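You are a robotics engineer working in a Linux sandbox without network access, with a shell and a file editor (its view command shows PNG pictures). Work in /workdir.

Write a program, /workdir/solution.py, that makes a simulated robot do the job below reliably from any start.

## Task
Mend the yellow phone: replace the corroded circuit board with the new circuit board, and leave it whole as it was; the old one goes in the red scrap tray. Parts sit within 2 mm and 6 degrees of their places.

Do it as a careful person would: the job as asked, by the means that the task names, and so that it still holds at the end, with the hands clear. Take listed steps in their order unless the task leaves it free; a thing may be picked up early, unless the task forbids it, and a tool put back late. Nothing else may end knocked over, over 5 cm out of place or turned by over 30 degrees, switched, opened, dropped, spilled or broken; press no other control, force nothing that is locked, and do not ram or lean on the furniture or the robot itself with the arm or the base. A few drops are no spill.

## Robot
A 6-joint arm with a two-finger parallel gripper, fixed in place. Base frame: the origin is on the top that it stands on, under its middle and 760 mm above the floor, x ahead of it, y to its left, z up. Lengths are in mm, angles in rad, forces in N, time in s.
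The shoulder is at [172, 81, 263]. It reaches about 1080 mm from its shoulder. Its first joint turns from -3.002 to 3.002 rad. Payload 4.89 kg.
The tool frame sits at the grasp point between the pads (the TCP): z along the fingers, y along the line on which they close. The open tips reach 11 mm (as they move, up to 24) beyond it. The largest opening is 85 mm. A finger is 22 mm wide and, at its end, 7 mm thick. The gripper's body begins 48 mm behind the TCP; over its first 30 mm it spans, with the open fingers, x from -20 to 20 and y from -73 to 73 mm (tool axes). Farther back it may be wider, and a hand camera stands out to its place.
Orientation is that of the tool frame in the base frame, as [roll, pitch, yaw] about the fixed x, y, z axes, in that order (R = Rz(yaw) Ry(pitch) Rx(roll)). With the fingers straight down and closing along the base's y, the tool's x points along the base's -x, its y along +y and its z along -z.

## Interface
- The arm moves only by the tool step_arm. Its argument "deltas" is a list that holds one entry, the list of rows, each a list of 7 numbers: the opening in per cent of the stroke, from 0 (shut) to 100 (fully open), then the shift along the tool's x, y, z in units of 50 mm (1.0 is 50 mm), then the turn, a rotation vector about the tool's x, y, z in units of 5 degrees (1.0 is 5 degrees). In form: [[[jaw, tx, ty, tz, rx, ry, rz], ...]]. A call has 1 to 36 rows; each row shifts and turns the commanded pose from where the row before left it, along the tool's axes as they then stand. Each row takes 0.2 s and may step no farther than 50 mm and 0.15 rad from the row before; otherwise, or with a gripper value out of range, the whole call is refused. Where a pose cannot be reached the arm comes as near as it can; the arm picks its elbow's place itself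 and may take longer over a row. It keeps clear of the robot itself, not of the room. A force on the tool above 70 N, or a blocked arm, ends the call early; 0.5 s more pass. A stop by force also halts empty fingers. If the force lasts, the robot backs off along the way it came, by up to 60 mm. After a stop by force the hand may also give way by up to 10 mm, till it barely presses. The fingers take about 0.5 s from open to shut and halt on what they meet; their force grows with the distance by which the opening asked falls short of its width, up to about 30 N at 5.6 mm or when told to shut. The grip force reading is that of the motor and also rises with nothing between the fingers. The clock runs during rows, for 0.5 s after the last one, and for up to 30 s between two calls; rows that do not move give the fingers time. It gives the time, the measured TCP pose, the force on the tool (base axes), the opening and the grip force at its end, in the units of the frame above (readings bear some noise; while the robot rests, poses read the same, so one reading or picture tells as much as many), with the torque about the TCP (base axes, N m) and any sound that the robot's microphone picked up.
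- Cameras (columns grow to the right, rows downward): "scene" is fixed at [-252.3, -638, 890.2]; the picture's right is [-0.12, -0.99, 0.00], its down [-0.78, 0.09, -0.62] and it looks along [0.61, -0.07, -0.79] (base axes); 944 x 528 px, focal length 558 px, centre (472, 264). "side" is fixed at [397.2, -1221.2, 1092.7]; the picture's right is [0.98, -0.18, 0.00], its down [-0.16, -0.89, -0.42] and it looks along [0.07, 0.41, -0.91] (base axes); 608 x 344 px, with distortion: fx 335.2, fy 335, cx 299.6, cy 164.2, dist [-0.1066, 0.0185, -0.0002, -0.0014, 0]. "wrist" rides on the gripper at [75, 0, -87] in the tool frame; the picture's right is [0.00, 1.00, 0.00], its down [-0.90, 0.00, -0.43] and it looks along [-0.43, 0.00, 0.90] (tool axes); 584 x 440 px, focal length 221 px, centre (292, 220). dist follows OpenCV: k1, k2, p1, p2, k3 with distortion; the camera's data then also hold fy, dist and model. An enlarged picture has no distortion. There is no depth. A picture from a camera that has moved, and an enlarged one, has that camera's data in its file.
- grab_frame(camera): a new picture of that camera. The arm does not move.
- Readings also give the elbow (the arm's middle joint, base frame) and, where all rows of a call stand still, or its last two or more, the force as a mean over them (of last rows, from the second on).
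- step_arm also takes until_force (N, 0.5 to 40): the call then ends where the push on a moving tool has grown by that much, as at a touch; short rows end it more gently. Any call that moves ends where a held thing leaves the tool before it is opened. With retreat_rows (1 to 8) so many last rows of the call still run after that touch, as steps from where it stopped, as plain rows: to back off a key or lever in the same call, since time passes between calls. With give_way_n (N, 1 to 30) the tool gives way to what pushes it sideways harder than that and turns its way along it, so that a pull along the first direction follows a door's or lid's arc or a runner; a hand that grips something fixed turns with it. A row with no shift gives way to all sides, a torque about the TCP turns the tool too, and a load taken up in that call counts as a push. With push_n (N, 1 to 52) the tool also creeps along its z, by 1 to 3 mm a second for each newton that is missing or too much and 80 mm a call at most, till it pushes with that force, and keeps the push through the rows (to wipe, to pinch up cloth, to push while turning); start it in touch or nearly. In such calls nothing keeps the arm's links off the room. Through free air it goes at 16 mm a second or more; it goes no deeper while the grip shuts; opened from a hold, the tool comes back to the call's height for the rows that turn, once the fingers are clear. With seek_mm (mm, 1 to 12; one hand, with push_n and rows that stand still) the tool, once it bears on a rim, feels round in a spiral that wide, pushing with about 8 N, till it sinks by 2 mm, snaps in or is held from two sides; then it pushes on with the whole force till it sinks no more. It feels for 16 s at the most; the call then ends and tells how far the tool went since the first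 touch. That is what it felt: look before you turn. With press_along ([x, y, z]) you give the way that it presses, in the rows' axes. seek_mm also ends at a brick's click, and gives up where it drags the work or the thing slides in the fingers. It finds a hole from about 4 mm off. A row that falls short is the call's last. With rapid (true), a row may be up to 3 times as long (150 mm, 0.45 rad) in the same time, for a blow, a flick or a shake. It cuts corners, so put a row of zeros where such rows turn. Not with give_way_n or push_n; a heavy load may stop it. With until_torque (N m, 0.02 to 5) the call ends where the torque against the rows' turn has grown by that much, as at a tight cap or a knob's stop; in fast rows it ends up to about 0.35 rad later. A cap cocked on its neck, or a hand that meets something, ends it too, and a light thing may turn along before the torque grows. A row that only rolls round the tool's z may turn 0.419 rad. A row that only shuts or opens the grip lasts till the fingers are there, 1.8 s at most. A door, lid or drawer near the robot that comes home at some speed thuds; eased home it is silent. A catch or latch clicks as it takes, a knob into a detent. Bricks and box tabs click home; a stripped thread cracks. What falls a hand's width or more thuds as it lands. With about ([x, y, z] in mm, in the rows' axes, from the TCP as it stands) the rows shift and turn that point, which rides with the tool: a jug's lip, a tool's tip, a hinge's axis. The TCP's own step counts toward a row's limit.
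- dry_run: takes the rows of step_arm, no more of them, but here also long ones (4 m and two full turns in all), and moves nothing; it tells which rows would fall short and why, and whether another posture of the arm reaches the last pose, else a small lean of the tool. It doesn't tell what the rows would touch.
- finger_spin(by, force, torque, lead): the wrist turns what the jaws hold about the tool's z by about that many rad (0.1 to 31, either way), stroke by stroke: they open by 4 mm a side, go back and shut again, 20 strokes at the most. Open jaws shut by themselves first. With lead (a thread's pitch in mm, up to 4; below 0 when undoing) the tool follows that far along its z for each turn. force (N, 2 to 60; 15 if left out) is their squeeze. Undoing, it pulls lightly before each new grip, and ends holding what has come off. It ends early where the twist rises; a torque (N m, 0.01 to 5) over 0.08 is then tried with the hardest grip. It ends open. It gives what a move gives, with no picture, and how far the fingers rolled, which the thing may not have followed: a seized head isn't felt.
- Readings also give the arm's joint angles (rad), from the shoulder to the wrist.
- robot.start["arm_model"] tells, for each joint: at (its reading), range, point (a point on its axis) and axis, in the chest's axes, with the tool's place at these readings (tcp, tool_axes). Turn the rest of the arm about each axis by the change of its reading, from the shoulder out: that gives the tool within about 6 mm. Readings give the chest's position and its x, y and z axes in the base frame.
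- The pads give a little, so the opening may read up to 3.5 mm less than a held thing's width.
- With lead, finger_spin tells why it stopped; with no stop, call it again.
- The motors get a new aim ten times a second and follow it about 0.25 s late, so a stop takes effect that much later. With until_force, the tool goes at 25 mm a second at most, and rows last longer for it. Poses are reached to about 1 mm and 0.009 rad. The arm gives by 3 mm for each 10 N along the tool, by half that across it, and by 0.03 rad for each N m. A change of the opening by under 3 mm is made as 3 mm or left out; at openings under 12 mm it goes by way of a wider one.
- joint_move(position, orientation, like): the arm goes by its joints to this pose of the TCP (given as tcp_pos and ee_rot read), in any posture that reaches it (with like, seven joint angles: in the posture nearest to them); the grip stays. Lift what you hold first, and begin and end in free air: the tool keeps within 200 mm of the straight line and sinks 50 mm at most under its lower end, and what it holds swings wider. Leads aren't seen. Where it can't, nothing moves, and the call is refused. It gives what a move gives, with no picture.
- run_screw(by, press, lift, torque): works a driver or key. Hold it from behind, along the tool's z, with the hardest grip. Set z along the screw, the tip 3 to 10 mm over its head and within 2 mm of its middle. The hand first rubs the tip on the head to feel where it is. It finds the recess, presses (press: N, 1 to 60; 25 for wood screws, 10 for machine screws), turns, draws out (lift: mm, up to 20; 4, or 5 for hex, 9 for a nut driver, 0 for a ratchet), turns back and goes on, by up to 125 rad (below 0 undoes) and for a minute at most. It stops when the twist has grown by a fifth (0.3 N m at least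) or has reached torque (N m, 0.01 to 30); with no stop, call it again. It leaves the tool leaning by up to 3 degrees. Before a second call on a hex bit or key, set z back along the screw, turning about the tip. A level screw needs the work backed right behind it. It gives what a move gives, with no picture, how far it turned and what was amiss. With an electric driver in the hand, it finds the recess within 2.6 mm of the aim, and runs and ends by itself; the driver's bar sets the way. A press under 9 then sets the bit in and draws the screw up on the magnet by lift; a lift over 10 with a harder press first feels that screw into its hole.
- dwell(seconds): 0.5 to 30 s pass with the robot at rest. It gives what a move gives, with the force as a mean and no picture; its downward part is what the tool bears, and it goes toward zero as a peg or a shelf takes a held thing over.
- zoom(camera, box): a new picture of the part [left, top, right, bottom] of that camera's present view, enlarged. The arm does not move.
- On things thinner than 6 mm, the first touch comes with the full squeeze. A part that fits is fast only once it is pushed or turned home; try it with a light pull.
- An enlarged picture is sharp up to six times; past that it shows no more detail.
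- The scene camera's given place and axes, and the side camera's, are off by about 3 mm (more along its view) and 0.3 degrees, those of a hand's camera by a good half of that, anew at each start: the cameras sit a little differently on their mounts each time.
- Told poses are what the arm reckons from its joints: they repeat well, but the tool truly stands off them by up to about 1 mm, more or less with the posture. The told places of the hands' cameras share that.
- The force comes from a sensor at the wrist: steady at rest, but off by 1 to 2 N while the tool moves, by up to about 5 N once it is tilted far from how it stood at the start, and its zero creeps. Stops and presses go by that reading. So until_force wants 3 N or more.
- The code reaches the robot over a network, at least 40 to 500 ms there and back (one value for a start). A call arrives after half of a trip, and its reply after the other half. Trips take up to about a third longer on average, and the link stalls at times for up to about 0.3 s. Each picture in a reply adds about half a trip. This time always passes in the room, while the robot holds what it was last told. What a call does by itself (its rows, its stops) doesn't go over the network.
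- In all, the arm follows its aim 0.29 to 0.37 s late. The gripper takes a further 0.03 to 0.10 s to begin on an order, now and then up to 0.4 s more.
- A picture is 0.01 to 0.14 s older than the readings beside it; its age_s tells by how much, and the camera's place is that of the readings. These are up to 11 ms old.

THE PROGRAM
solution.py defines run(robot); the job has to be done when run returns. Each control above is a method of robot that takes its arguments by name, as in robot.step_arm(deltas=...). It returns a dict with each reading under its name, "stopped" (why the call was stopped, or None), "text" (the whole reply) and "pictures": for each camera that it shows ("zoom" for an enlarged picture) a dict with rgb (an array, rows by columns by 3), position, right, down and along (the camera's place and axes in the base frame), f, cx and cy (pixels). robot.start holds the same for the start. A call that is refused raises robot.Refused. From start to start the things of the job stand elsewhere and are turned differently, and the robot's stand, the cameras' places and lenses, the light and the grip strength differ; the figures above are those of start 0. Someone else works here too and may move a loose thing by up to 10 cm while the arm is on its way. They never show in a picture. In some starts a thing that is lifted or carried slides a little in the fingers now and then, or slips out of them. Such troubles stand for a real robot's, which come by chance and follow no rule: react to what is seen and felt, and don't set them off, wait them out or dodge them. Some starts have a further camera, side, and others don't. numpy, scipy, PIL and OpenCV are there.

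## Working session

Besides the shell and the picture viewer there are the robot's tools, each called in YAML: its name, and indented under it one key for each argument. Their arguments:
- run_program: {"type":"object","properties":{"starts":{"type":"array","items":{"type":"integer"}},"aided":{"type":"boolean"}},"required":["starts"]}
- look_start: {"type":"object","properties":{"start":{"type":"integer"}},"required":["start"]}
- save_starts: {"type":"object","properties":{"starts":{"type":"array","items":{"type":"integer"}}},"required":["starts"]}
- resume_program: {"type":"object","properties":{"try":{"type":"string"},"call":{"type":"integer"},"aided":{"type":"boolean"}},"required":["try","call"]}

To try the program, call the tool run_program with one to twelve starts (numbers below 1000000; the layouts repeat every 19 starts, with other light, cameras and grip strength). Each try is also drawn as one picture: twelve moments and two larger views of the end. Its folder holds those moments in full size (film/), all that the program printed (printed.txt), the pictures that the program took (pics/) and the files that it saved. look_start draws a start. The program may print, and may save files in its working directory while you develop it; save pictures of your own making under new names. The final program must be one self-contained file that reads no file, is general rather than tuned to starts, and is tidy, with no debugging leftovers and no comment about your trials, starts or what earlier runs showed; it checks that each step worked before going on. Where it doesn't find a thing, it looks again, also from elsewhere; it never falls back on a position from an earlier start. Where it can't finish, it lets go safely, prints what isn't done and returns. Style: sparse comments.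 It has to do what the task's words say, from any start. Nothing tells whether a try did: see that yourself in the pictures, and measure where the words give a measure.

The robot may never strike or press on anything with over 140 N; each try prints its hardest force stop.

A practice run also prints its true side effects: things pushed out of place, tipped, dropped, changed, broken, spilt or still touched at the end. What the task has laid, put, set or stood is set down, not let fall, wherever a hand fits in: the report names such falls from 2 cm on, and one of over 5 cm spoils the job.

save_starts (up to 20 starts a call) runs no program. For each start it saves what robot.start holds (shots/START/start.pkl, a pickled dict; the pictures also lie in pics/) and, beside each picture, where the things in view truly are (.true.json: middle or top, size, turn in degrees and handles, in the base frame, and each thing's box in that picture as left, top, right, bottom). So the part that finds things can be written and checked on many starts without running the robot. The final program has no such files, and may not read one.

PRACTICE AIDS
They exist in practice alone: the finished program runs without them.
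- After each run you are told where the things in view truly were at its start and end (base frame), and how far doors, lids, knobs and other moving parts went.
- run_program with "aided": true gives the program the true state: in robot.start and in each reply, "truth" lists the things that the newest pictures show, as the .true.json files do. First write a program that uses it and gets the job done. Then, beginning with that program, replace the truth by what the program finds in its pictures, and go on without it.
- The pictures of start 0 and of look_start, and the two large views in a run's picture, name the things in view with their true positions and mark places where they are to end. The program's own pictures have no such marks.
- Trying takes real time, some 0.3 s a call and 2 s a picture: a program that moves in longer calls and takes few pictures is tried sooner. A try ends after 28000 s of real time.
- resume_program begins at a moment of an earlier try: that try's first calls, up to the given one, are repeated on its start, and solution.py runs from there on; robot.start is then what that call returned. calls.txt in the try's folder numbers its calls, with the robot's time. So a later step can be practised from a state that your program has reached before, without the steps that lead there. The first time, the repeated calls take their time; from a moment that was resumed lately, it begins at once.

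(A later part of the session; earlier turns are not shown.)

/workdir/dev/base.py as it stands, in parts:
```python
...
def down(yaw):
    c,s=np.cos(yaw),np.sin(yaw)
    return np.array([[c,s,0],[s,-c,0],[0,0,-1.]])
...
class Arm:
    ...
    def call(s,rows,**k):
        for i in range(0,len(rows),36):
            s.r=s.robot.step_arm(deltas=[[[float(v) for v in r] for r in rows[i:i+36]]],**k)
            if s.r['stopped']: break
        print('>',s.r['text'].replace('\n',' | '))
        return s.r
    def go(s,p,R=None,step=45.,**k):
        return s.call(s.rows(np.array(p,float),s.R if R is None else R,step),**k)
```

```bash
cd /workdir; cut -d'|' -f1-7,13- runs/003_start1/printed.txt; ls runs/003_start1/pics/*.png; cat > dev/card.py <<'EOF'
import cv2, numpy as np, json
d='runs/003_start1/pics/'
K=lambda j:np.array([[j['f'],0,j['cx']],[0,j['f'],j['cy']],[0,0,1]])
j0=json.load(open(d+'000_scene.json'))
src=np.float32([[125,952],[1303,73],[1760,792],[893,1795]])/5+[40,170]
W,H=2700,2000
H0=cv2.getPerspectiveTransform(np.float32(src),np.float32([[0,0],[W,0],[W,H],[0,H]]))
big=cv2.warpPerspective(cv2.imread(d+'000_scene.png'),H0,(W,H))
for n in range(1,10):
    j=json.load(open(d+f'00{n}_zoom.json')); im=cv2.imread(d+f'00{n}_zoom.png')
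    Hm=H0@K(j0)@np.linalg.inv(K(j))
    w=cv2.warpPerspective(im,Hm,(W,H),flags=cv2.INTER_CUBIC); m=cv2.warpPerspective(np.ones(im.shape[:2],np.uint8),Hm,(W,H))
    m=cv2.erode(m,np.ones((7,7)))
    big[m>0]=w[m>0]
cv2.imwrite('/tmp/big.png',big[150:1450])
EOF
python3 dev/card.py
```

```text
> t: 9.0 | tcp_pos: [629.6, -19.4, 150.4] | ee_rot: [-3.14, 0.0, 1.571] | wrist_force: [0.9, -0.9, 0.6] | wrist_torque: [0.12, 0.13, 0.0] | width: 85.2 | gripper_force: 0.1 
> t: 11.3 | tcp_pos: [629.8, -19.8, 80.6] | ee_rot: [-3.14, 0.0, 1.571] | wrist_force: [0.1, -0.6, 0.3] | wrist_torque: [0.09, 0.01, 0.01] | width: 85.2 | gripper_force: 0.0 
> t: 14.0 | tcp_pos: [628.9, -20.3, 55.2] | ee_rot: [-3.14, 0.0, 1.571] | wrist_force: [0.0, -0.7, 0.0] | wrist_torque: [0.1, 0.0, 0.01] | width: 72.0 | gripper_force: 0.1 
> t: 17.1 | tcp_pos: [629.2, -20.3, 55.7] | ee_rot: [-3.14, 0.0, 1.571] | wrist_force: [0.3, -0.6, 0.1] | mean force: [0.5, -0.33, 0.41] | wrist_torque: [0.07, 0.0, 0.0] | width: 58.1 | chest axes: [[1.0, 0.0, 0.0], [0.0, 1.0, 0.0], [0.0, 0.0, 1.0]]
> t: 18.8 | tcp_pos: [629.2, -20.3, 55.7] | ee_rot: [-3.14, 0.0, 1.571] | wrist_force: [0.7, -0.4, -3.1] | wrist_torque: [0.03, 0.02, 0.0] | width: 58.1 | gripper_force: 25.9 
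> t: 20.0 | tcp_pos: [629.6, -20.1, 59.3] | ee_rot: [-3.14, 0.0, 1.571] | wrist_force: [0.3, -0.3, -0.3] | wrist_torque: [0.04, 0.04, -0.01] | width: 58.1 | gripper_force: 26.1 | heard: pop
> t: 21.2 | tcp_pos: [629.4, -20.2, 61.5] | ee_rot: [-3.14, 0.0, 1.571] | wrist_force: [0.1, -0.5, 0.0] | wrist_torque: [0.08, 0.03, -0.02] | width: 58.1 | gripper_force: 25.9 
> t: 22.5 | tcp_pos: [629.7, -20.2, 63.2] | ee_rot: [-3.14, 0.0, 1.571] | wrist_force: [0.4, -0.5, 0.4] | wrist_torque: [0.07, 0.06, -0.03] | width: 58.1 | gripper_force: 26.0 
> t: 23.7 | tcp_pos: [629.8, -20.1, 65.3] | ee_rot: [-3.14, 0.0, 1.571] | wrist_force: [0.5, -0.2, 0.0] | wrist_torque: [0.01, 0.07, -0.02] | width: 58.1 | gripper_force: 25.5 
> t: 24.9 | tcp_pos: [629.8, -20.0, 67.3] | ee_rot: [-3.14, 0.0, 1.571] | wrist_force: [0.9, -0.4, -0.4] | wrist_torque: [0.05, 0.12, -0.02] | width: 58.1 | gripper_force: 25.7 
> t: 26.7 | tcp_pos: [629.8, -20.1, 97.5] | ee_rot: [-3.14, 0.0, 1.571] | wrist_force: [0.8, -0.6, 0.1] | wrist_torque: [0.07, 0.11, -0.01] | width: 58.1 | gripper_force: 26.4 
runs/003_start1/pics/000_scene.png
runs/003_start1/pics/000_side.png
runs/003_start1/pics/000_wrist.png
runs/003_start1/pics/001_zoom.png
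runs/003_start1/pics/002_zoom.png
runs/003_start1/pics/003_zoom.png
runs/003_start1/pics/004_zoom.png
runs/003_start1/pics/005_zoom.png
runs/003_start1/pics/006_zoom.png
runs/003_start1/pics/007_zoom.png
runs/003_start1/pics/008_zoom.png
runs/003_start1/pics/009_zoom.png
runs/003_start1/pics/013_wrist.png
runs/003_start1/pics/015_wrist.png
runs/003_start1/pics/017_zoom.png
runs/003_start1/pics/019_zoom.png
runs/003_start1/pics/027_zoom.png
runs/003_start1/pics/030_zoom.png
runs/003_start1/pics/031_wrist.png
```

View /tmp/big.png

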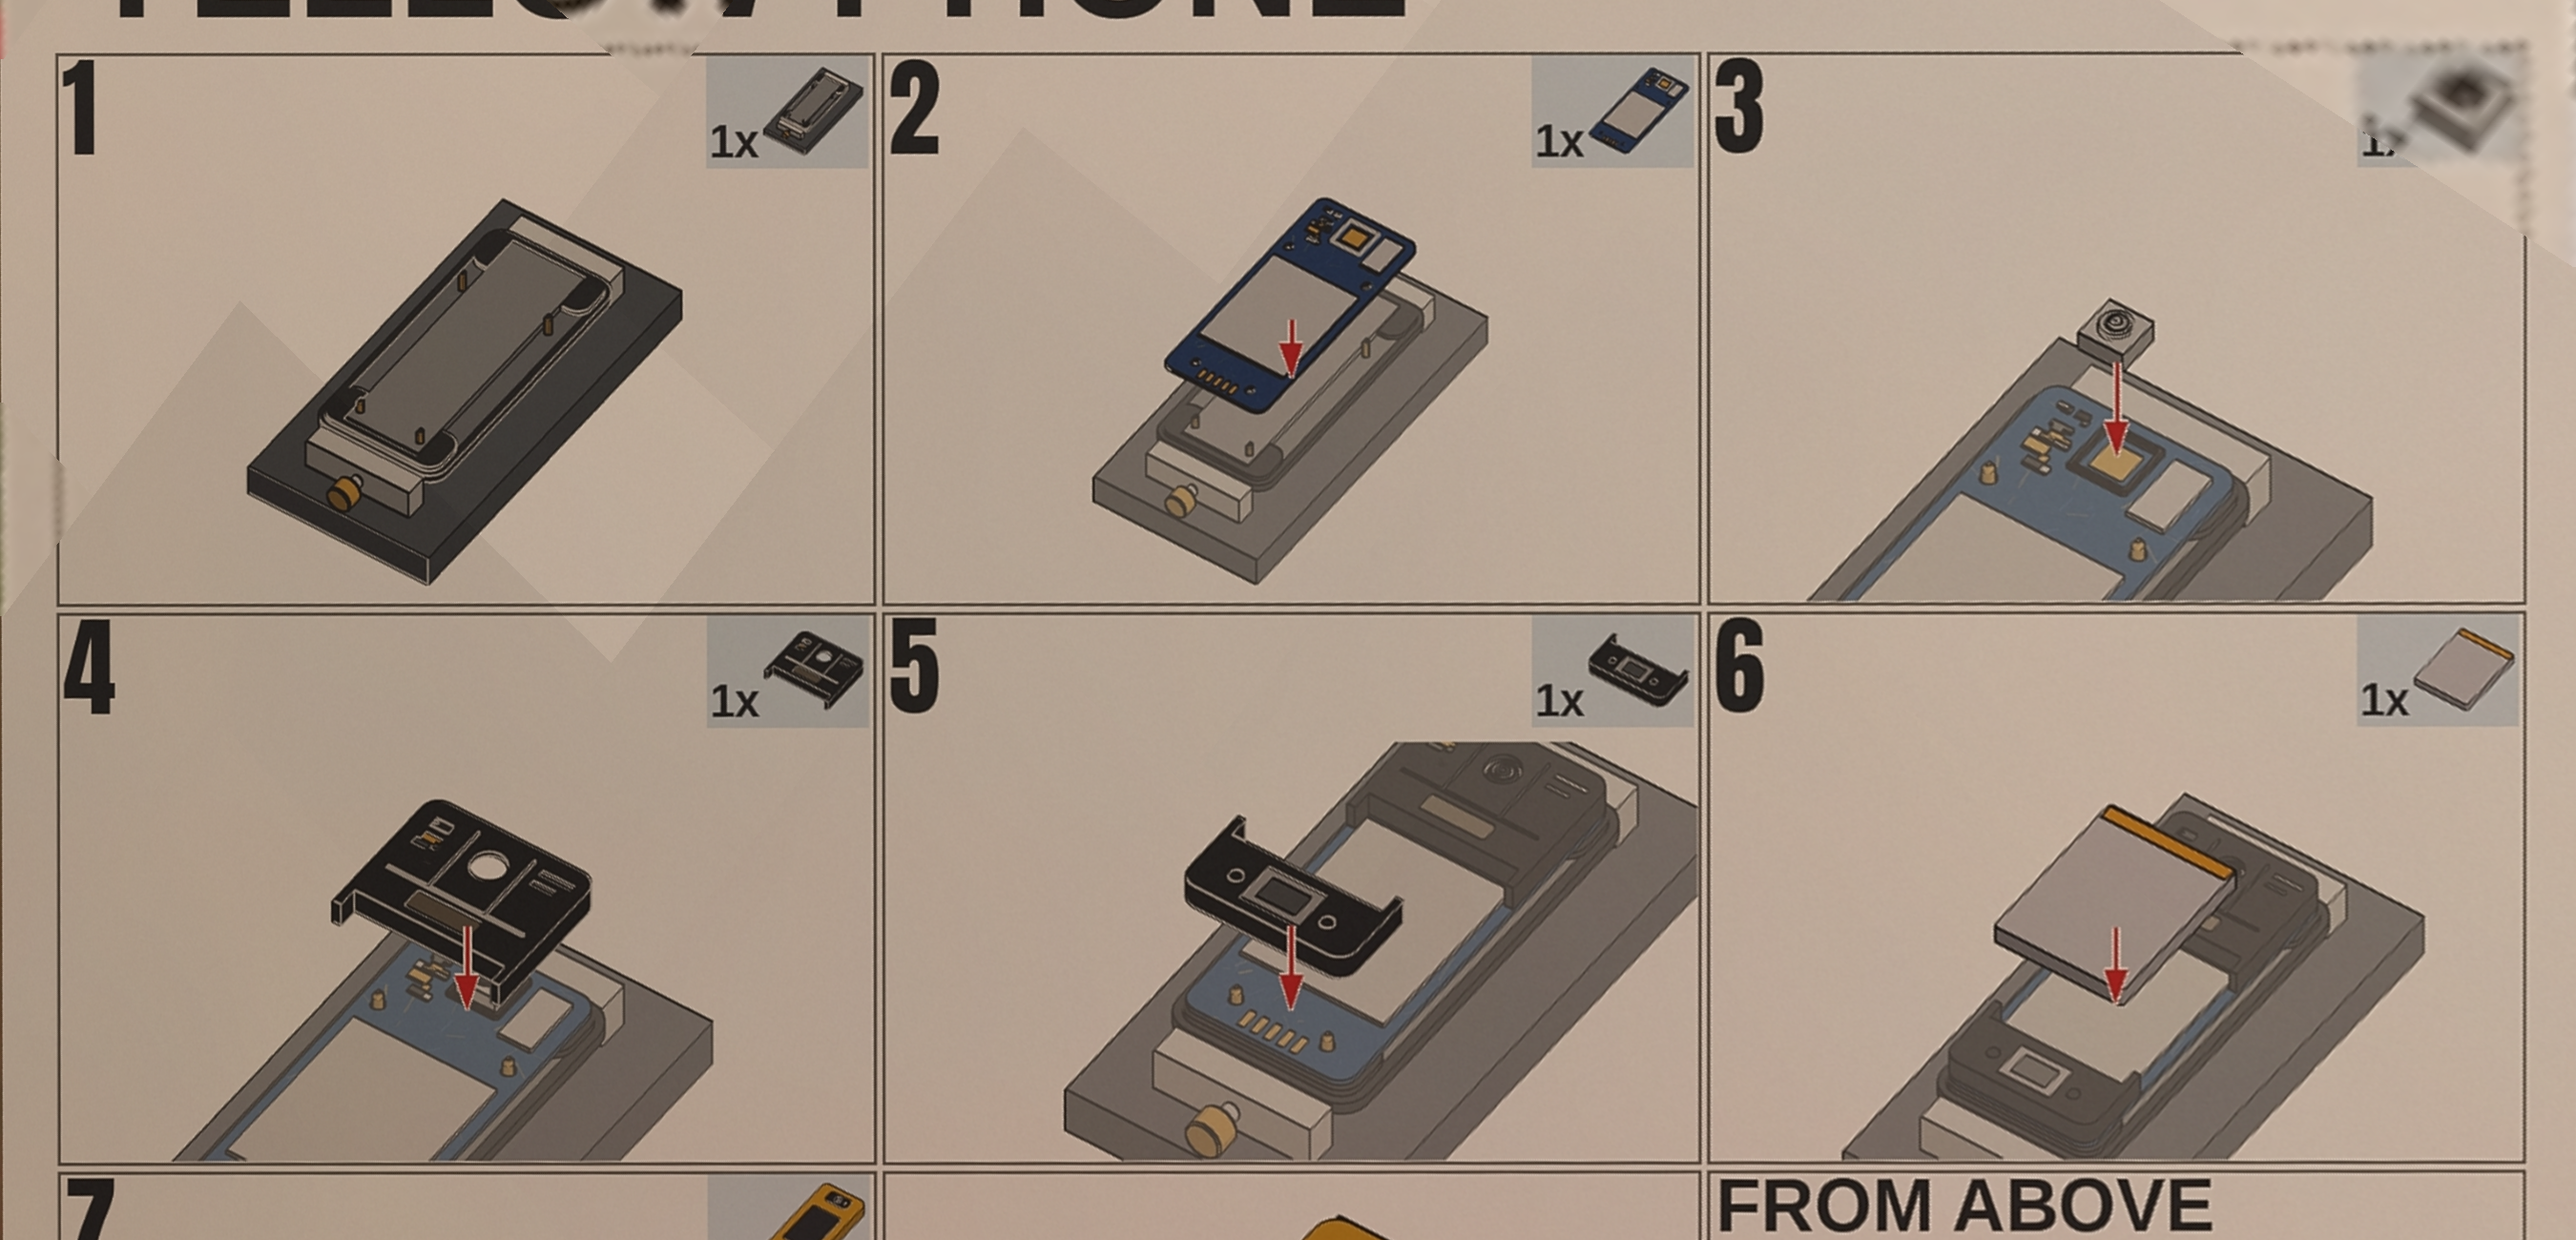

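View /workdir/runs/003_start1/film.png

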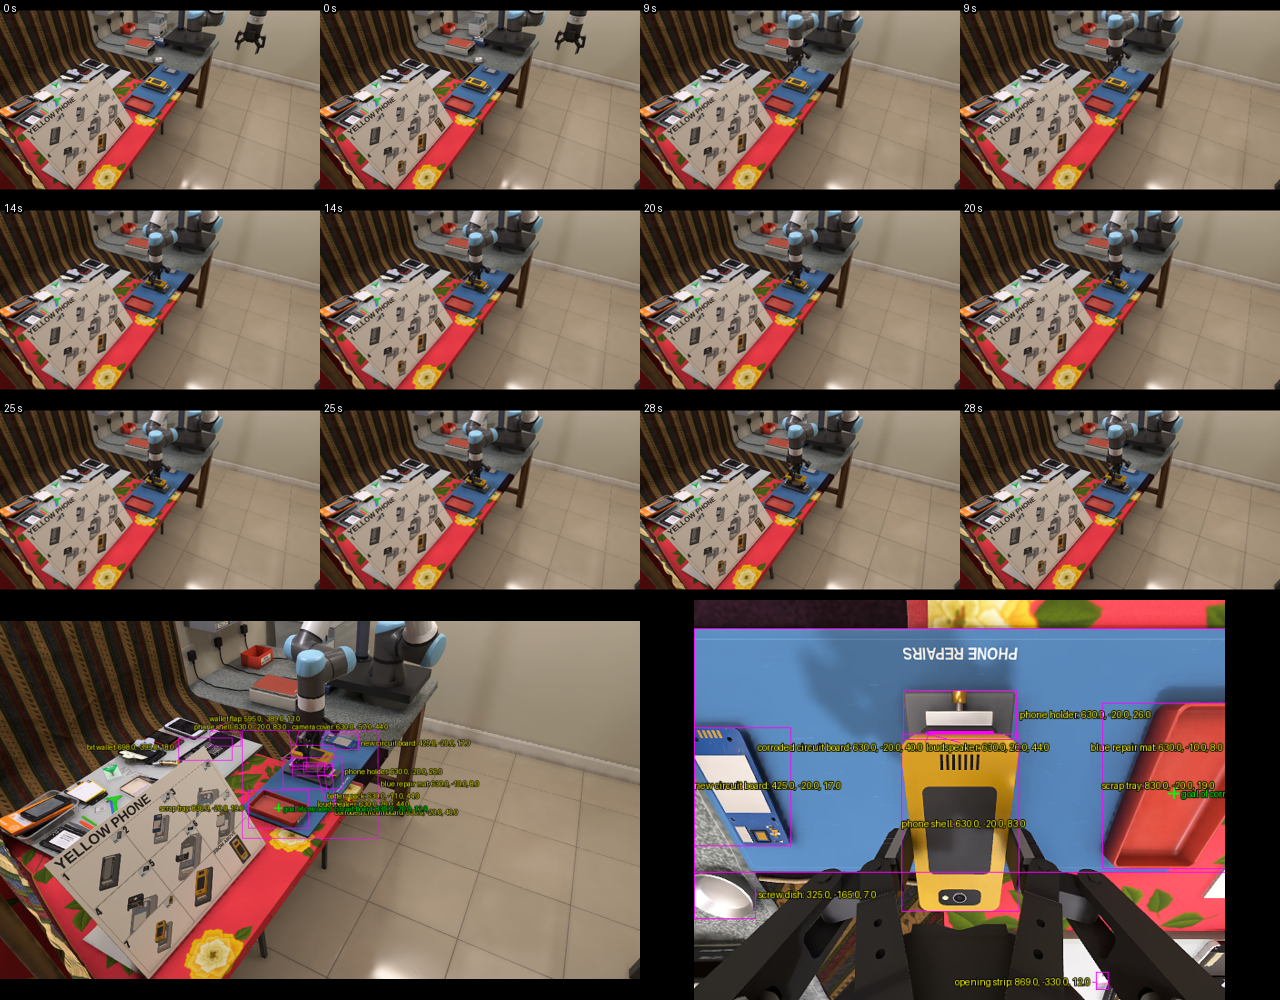

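```bash
cd /workdir; cat > dev/mont.py <<'EOF'
import sys,cv2,numpy as np
# mont.py cols out files...
cols=int(sys.argv[1]); out=sys.argv[2]
ims=[cv2.imread(f) for f in sys.argv[3:]]
H=max(i.shape[0] for i in ims); W=max(i.shape[1] for i in ims)
M=np.zeros((H*((len(ims)+cols-1)//cols),W*cols,3),np.uint8)
for k,(i,f) in enumerate(zip(ims,sys.argv[3:])):
    i=i.copy(); cv2.putText(i,f.split('/')[-1][:-4],(4,14),0,.5,(0,255,255),1)
    M[(k//cols)*H:(k//cols)*H+i.shape[0],(k%cols)*W:(k%cols)*W+i.shape[1]]=i
cv2.imwrite(out,M)
EOF
cd runs/003_start1/pics; python3 /workdir/dev/mont.py 2 /tmp/m.png 017_zoom.png 019_zoom.png 027_zoom.png 030_zoom.png
```

```text
(no output)
```

View /tmp/m.png

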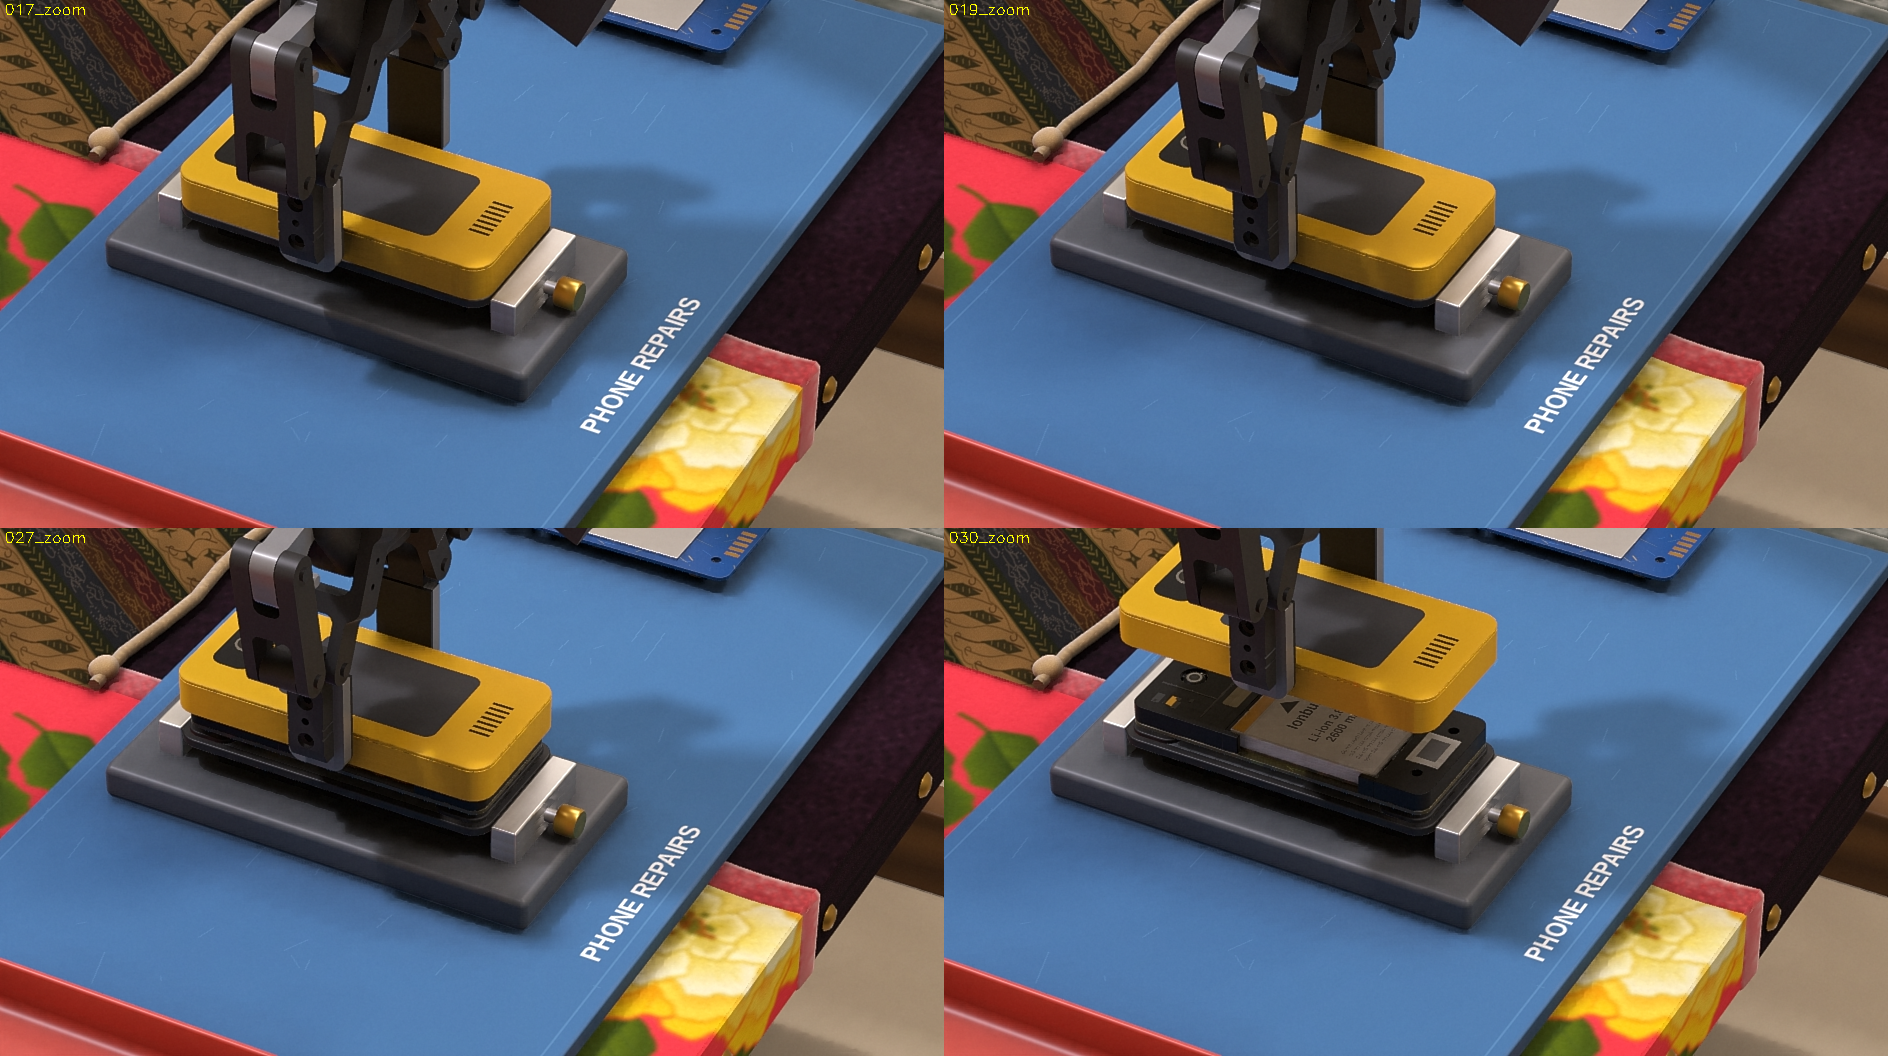

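```bash
cd /workdir; python3 - <<'EOF'
s=open('dev/base.py').read()
s=s.replace("""        print('>',s.r['text'].replace('\\n',' | '))""","""        r=s.r
        print('>',r['t'],'cmd',np.round(s.p,1),'at',r['tcp_pos'],r['ee_rot'],'F',r['wrist_force'],'w',r['width'],r['gripper_force'],r['stopped'],{k:v for k,v in r.items() if k not in KNOWN})""")
s+='''
KNOWN={'stopped','text','t','tcp_pos','ee_rot','wrist_force','wrist_torque','width','gripper_force','joint angles','elbow',"joints allow a turn about the tool's z of",'chest position','chest axes','truth','pictures'}
def reach(w): return 11+np.sqrt(57.5**2-(37-(85-w)/2)**2)-44
'''
open('dev/base.py','w').write(s)
EOF
cat dev/base.py > solution.py; cat >> solution.py <<'EOF'
def run(robot):
    a=Arm(robot)
    seen={}
    def tr(r):
        for t in r.get('truth',[]):
            if any(k in t['name'] for k in('board','camera','battery pack','louds','shell')):
                t={k:v for k,v in t.items() if k!='box'}
                if seen.get(t['name'])!=t: print('   T',t)
                seen[t['name']]=t
    def shots(c):
        a.jaw=100
        a.go([c[0],c[1],c[2]+45])
        tr(robot.zoom(camera='scene',box=[400,180,556,268]))
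        a.go([c[0],c[1]-45,c[2]+45])
        tr(robot.zoom(camera='wrist',box=[142,10,442,236]))
    def move(xy,w,tip,foot,to,drop=15):
        a.jaw=(w+12)/.85
        z=tip+reach(w)
        a.go([*xy,z+25])
        a.go([*xy,z],step=10)
        a.jaw=max(0,(w-8)/.85)
        a.call([[a.jaw,0,0,0,0,0,0]]*3)
        tr(robot.grab_frame(camera='wrist'))
        for k in range(3): a.go(a.p+[0,0,2])
        a.go(a.p+[0,0,25])
        a.go([*to,a.p[2]])
        a.go([*to,z-foot+drop+3],step=15)
        a.go([*to,z-foot+drop-3],step=1,until_force=4)
        if a.r['stopped']: a.p=np.array(a.r['tcp_pos'])
        a.jaw=(w+10)/.85
        a.call([[a.jaw,0,0,0,0,0,0]]*2)
        a.go([*to,100])
    a.go([630,-20,150],down(np.pi/2))
    move((630,-20),58,38,36,(520,35))
    shots((630,-20,45))
    move((630,-11),46,42.5,41.5,(520,-80))
    shots((630,-20,45))
    move((630,26),51,42.5,41,(730,60))
    shots((630,-20,45))
    move((630,-57),51,42.5,41,(730,-80))
    shots((630,-20,45))
    move((630,-67),11,43,41,(730,0))
    shots((630,-20,45))
    move((630,-20),51,37.5,38.5,(830,-20),12)
    shots((630,-20,45))
    shots((730,-20,25))
    shots((520,-20,25))
    shots((830,-20,25))
EOF
```

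```text
(no output)
```

run_program:
  starts: [1]
  aided: true

```text
start 1: the program ran to its end; ended at 161 s after 115 calls; force stops 0; side effects: none; picture: runs/004_start1/film.png
truly, at the start (base frame, mm): new circuit board middle [425.0, -20.0, 17.0], turned 180.0 degrees; phone shell middle [630.0, -20.0, 43.0], turned 180.0 degrees; red scrap tray top [830.0, -20.0, 12.0], turned 180.0 degrees
truly, at the end (base frame, mm): new circuit board middle [425.0, -20.0, 17.0], turned 180.0 degrees; camera block middle [629.0, -68.0, 43.0], turned -179.0 degrees; battery pack middle [520.0, -80.0, 11.0], turned -180.0 degrees; camera cover middle [730.0, -81.0, 12.0], turned -180.0 degrees; loudspeaker middle [730.0, 60.0, 12.0], turned -180.0 degrees; phone shell middle [520.0, 35.0, 15.0], turned 180.0 degrees; corroded circuit board middle [629.0, -20.0, 40.0], turned 180.0 degrees; red scrap tray top [802.0, -21.0, 12.0], turned -179.0 degrees; scrap tray middle [802.0, -21.0, 19.0], turned -179.0 degrees; phone holder middle [630.0, -20.0, 26.0], turned 180.0 degrees; blue repair mat middle [630.0, -10.0, 8.0], turned 180.0 degrees; opening strip middle [869.0, -330.0, 12.0], turned -175.0 degrees; speaker module middle [1027.0, -262.0, 18.0], turned 180.0 degrees; tweezer leg middle [917.0, -339.0, 16.0], turned to -0.0 degrees (shut 0.0, open 3.0); pointed spudger middle [897.0, -380.0, 15.0], turned -171.0 degrees; opened phone middle [1027.0, -325.0, 16.0], turned 180.0 degrees
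truly, parts that move: wallet flap turns from 178 (shut) to 0 (open) degrees: 0 at the start, 0 to 0 on the way, 0 at the end; tweezer leg turns from 0 (shut) to 3 (open) degrees: -0 at the start, -0 to -0 on the way, -0 at the end; temperature dial turns from 0 (shut) to 120 (open) degrees: 0 at the start, 0 to 0 on the way, 0 at the end
': [12.0, 12.0, 7.0], 'yaw': -179.0, 'tilt': 7, 'foot_top_z': [41.0, 49.0]}
   T {'name': 'corroded circuit board', 'centre': [629.0, -20.0, 42.0], 'size': [51.0, 118.0, 3.0], 'yaw': 180.0, 'tilt': 7, 'foot_top_z': [38.0, 47.0]}
> 130.2 cmd [630.  -20.   60.4] at [632.8, -21.6, 65.0] [3.13, 0.004, 1.571] F [1.0, -0.5, 0.2] w 43.7 0.0 None {}
> 131.5 cmd [630.  -20.   62.4] at [633.0, -21.6, 67.0] [3.13, 0.004, 1.571] F [0.5, 0.0, -0.6] w 43.7 0.0 None {}
> 132.7 cmd [630.  -20.   64.4] at [632.9, -21.5, 68.9] [3.13, 0.004, 1.571] F [1.0, -0.1, 0.2] w 43.7 0.0 None {}
> 134.0 cmd [630.  -20.   89.4] at [632.7, -21.5, 94.2] [3.13, 0.004, 1.571] F [0.6, 0.0, 0.3] w 43.7 0.1 None {}
> 136.0 cmd [830.  -20.   89.4] at [832.3, -20.9, 95.6] [3.138, 0.005, 1.571] F [0.8, -0.3, 0.3] w 43.7 0.0 None {}
> 137.9 cmd [830.  -20.   34.9] at [832.9, -21.1, 41.2] [3.135, 0.005, 1.571] F [0.2, 1.1, 0.5] w 43.7 0.1 None {}
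> 140.1 cmd [830.  -20.   28.9] at [833.0, -21.1, 35.3] [3.135, 0.005, 1.571] F [-0.2, -0.8, 0.6] w 43.7 0.0 None {}
> 141.8 cmd [830.  -20.   28.9] at [833.0, -21.1, 35.0] [3.135, 0.005, 1.571] F [-0.2, -1.5, -0.2] w 61.7 0.0 None {'mean force': [0.01, -1.0, 0.32]}
> 143.2 cmd [830. -20. 100.] at [832.3, -20.9, 106.4] [3.135, 0.005, 1.571] F [1.4, 0.2, -0.1] w 61.7 0.0 None {}
> 145.2 cmd [630. -20.  90.] at [632.5, -20.8, 94.6] [3.131, 0.003, 1.571] F [0.7, 0.6, 0.4] w 85.2 0.0 None {}
   T {'name': 'camera block', 'centre': [629.0, -68.0, 43.0], 'size': [12.0, 12.0, 7.0], 'yaw': -179.0, 'tilt': 0, 'foot_top_z': [40.0, 47.0]}
   T {'name': 'corroded circuit board', 'centre': [629.0, -20.0, 40.0], 'size': [51.0, 118.0, 3.0], 'yaw': 180.0, 'tilt': 0, 'foot_top_z': [39.0, 42.0]}
> 146.9 cmd [630. -65.  90.] at [632.8, -65.8, 95.0] [3.135, 0.002, 1.573] F [0.5, -0.5, 0.6] w 85.2 0.0 None {}
> 149.1 cmd [730. -20.  70.] at [733.1, -21.0, 75.2] [3.138, 0.005, 1.571] F [0.3, -0.6, 0.4] w 85.2 0.1 None {}
> 150.9 cmd [730. -65.  70.] at [732.8, -65.5, 75.4] [3.135, 0.002, 1.571] F [0.3, 0.5, 0.4] w 85.2 0.0 None {}
> 153.5 cmd [520. -20.  70.] at [522.5, -20.9, 74.4] [3.131, 0.005, 1.571] F [-0.2, -0.1, 0.6] w 85.2 0.1 None {}
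> 155.3 cmd [520. -65.  70.] at [522.4, -66.1, 74.2] [3.135, 0.002, 1.571] F [0.1, -0.7, 1.6] w 85.2 0.0 None {}
> 158.4 cmd [830. -20.  70.] at [832.6, -21.2, 76.1] [3.138, 0.005, 1.571] F [0.2, -0.5, -0.1] w 85.2 0.0 None {}
> 160.1 cmd [830. -65.  70.] at [832.8, -66.0, 76.1] [3.135, 0.002, 1.571] F [0.3, -0.8, 0.0] w 85.2 0.0 None {}
```

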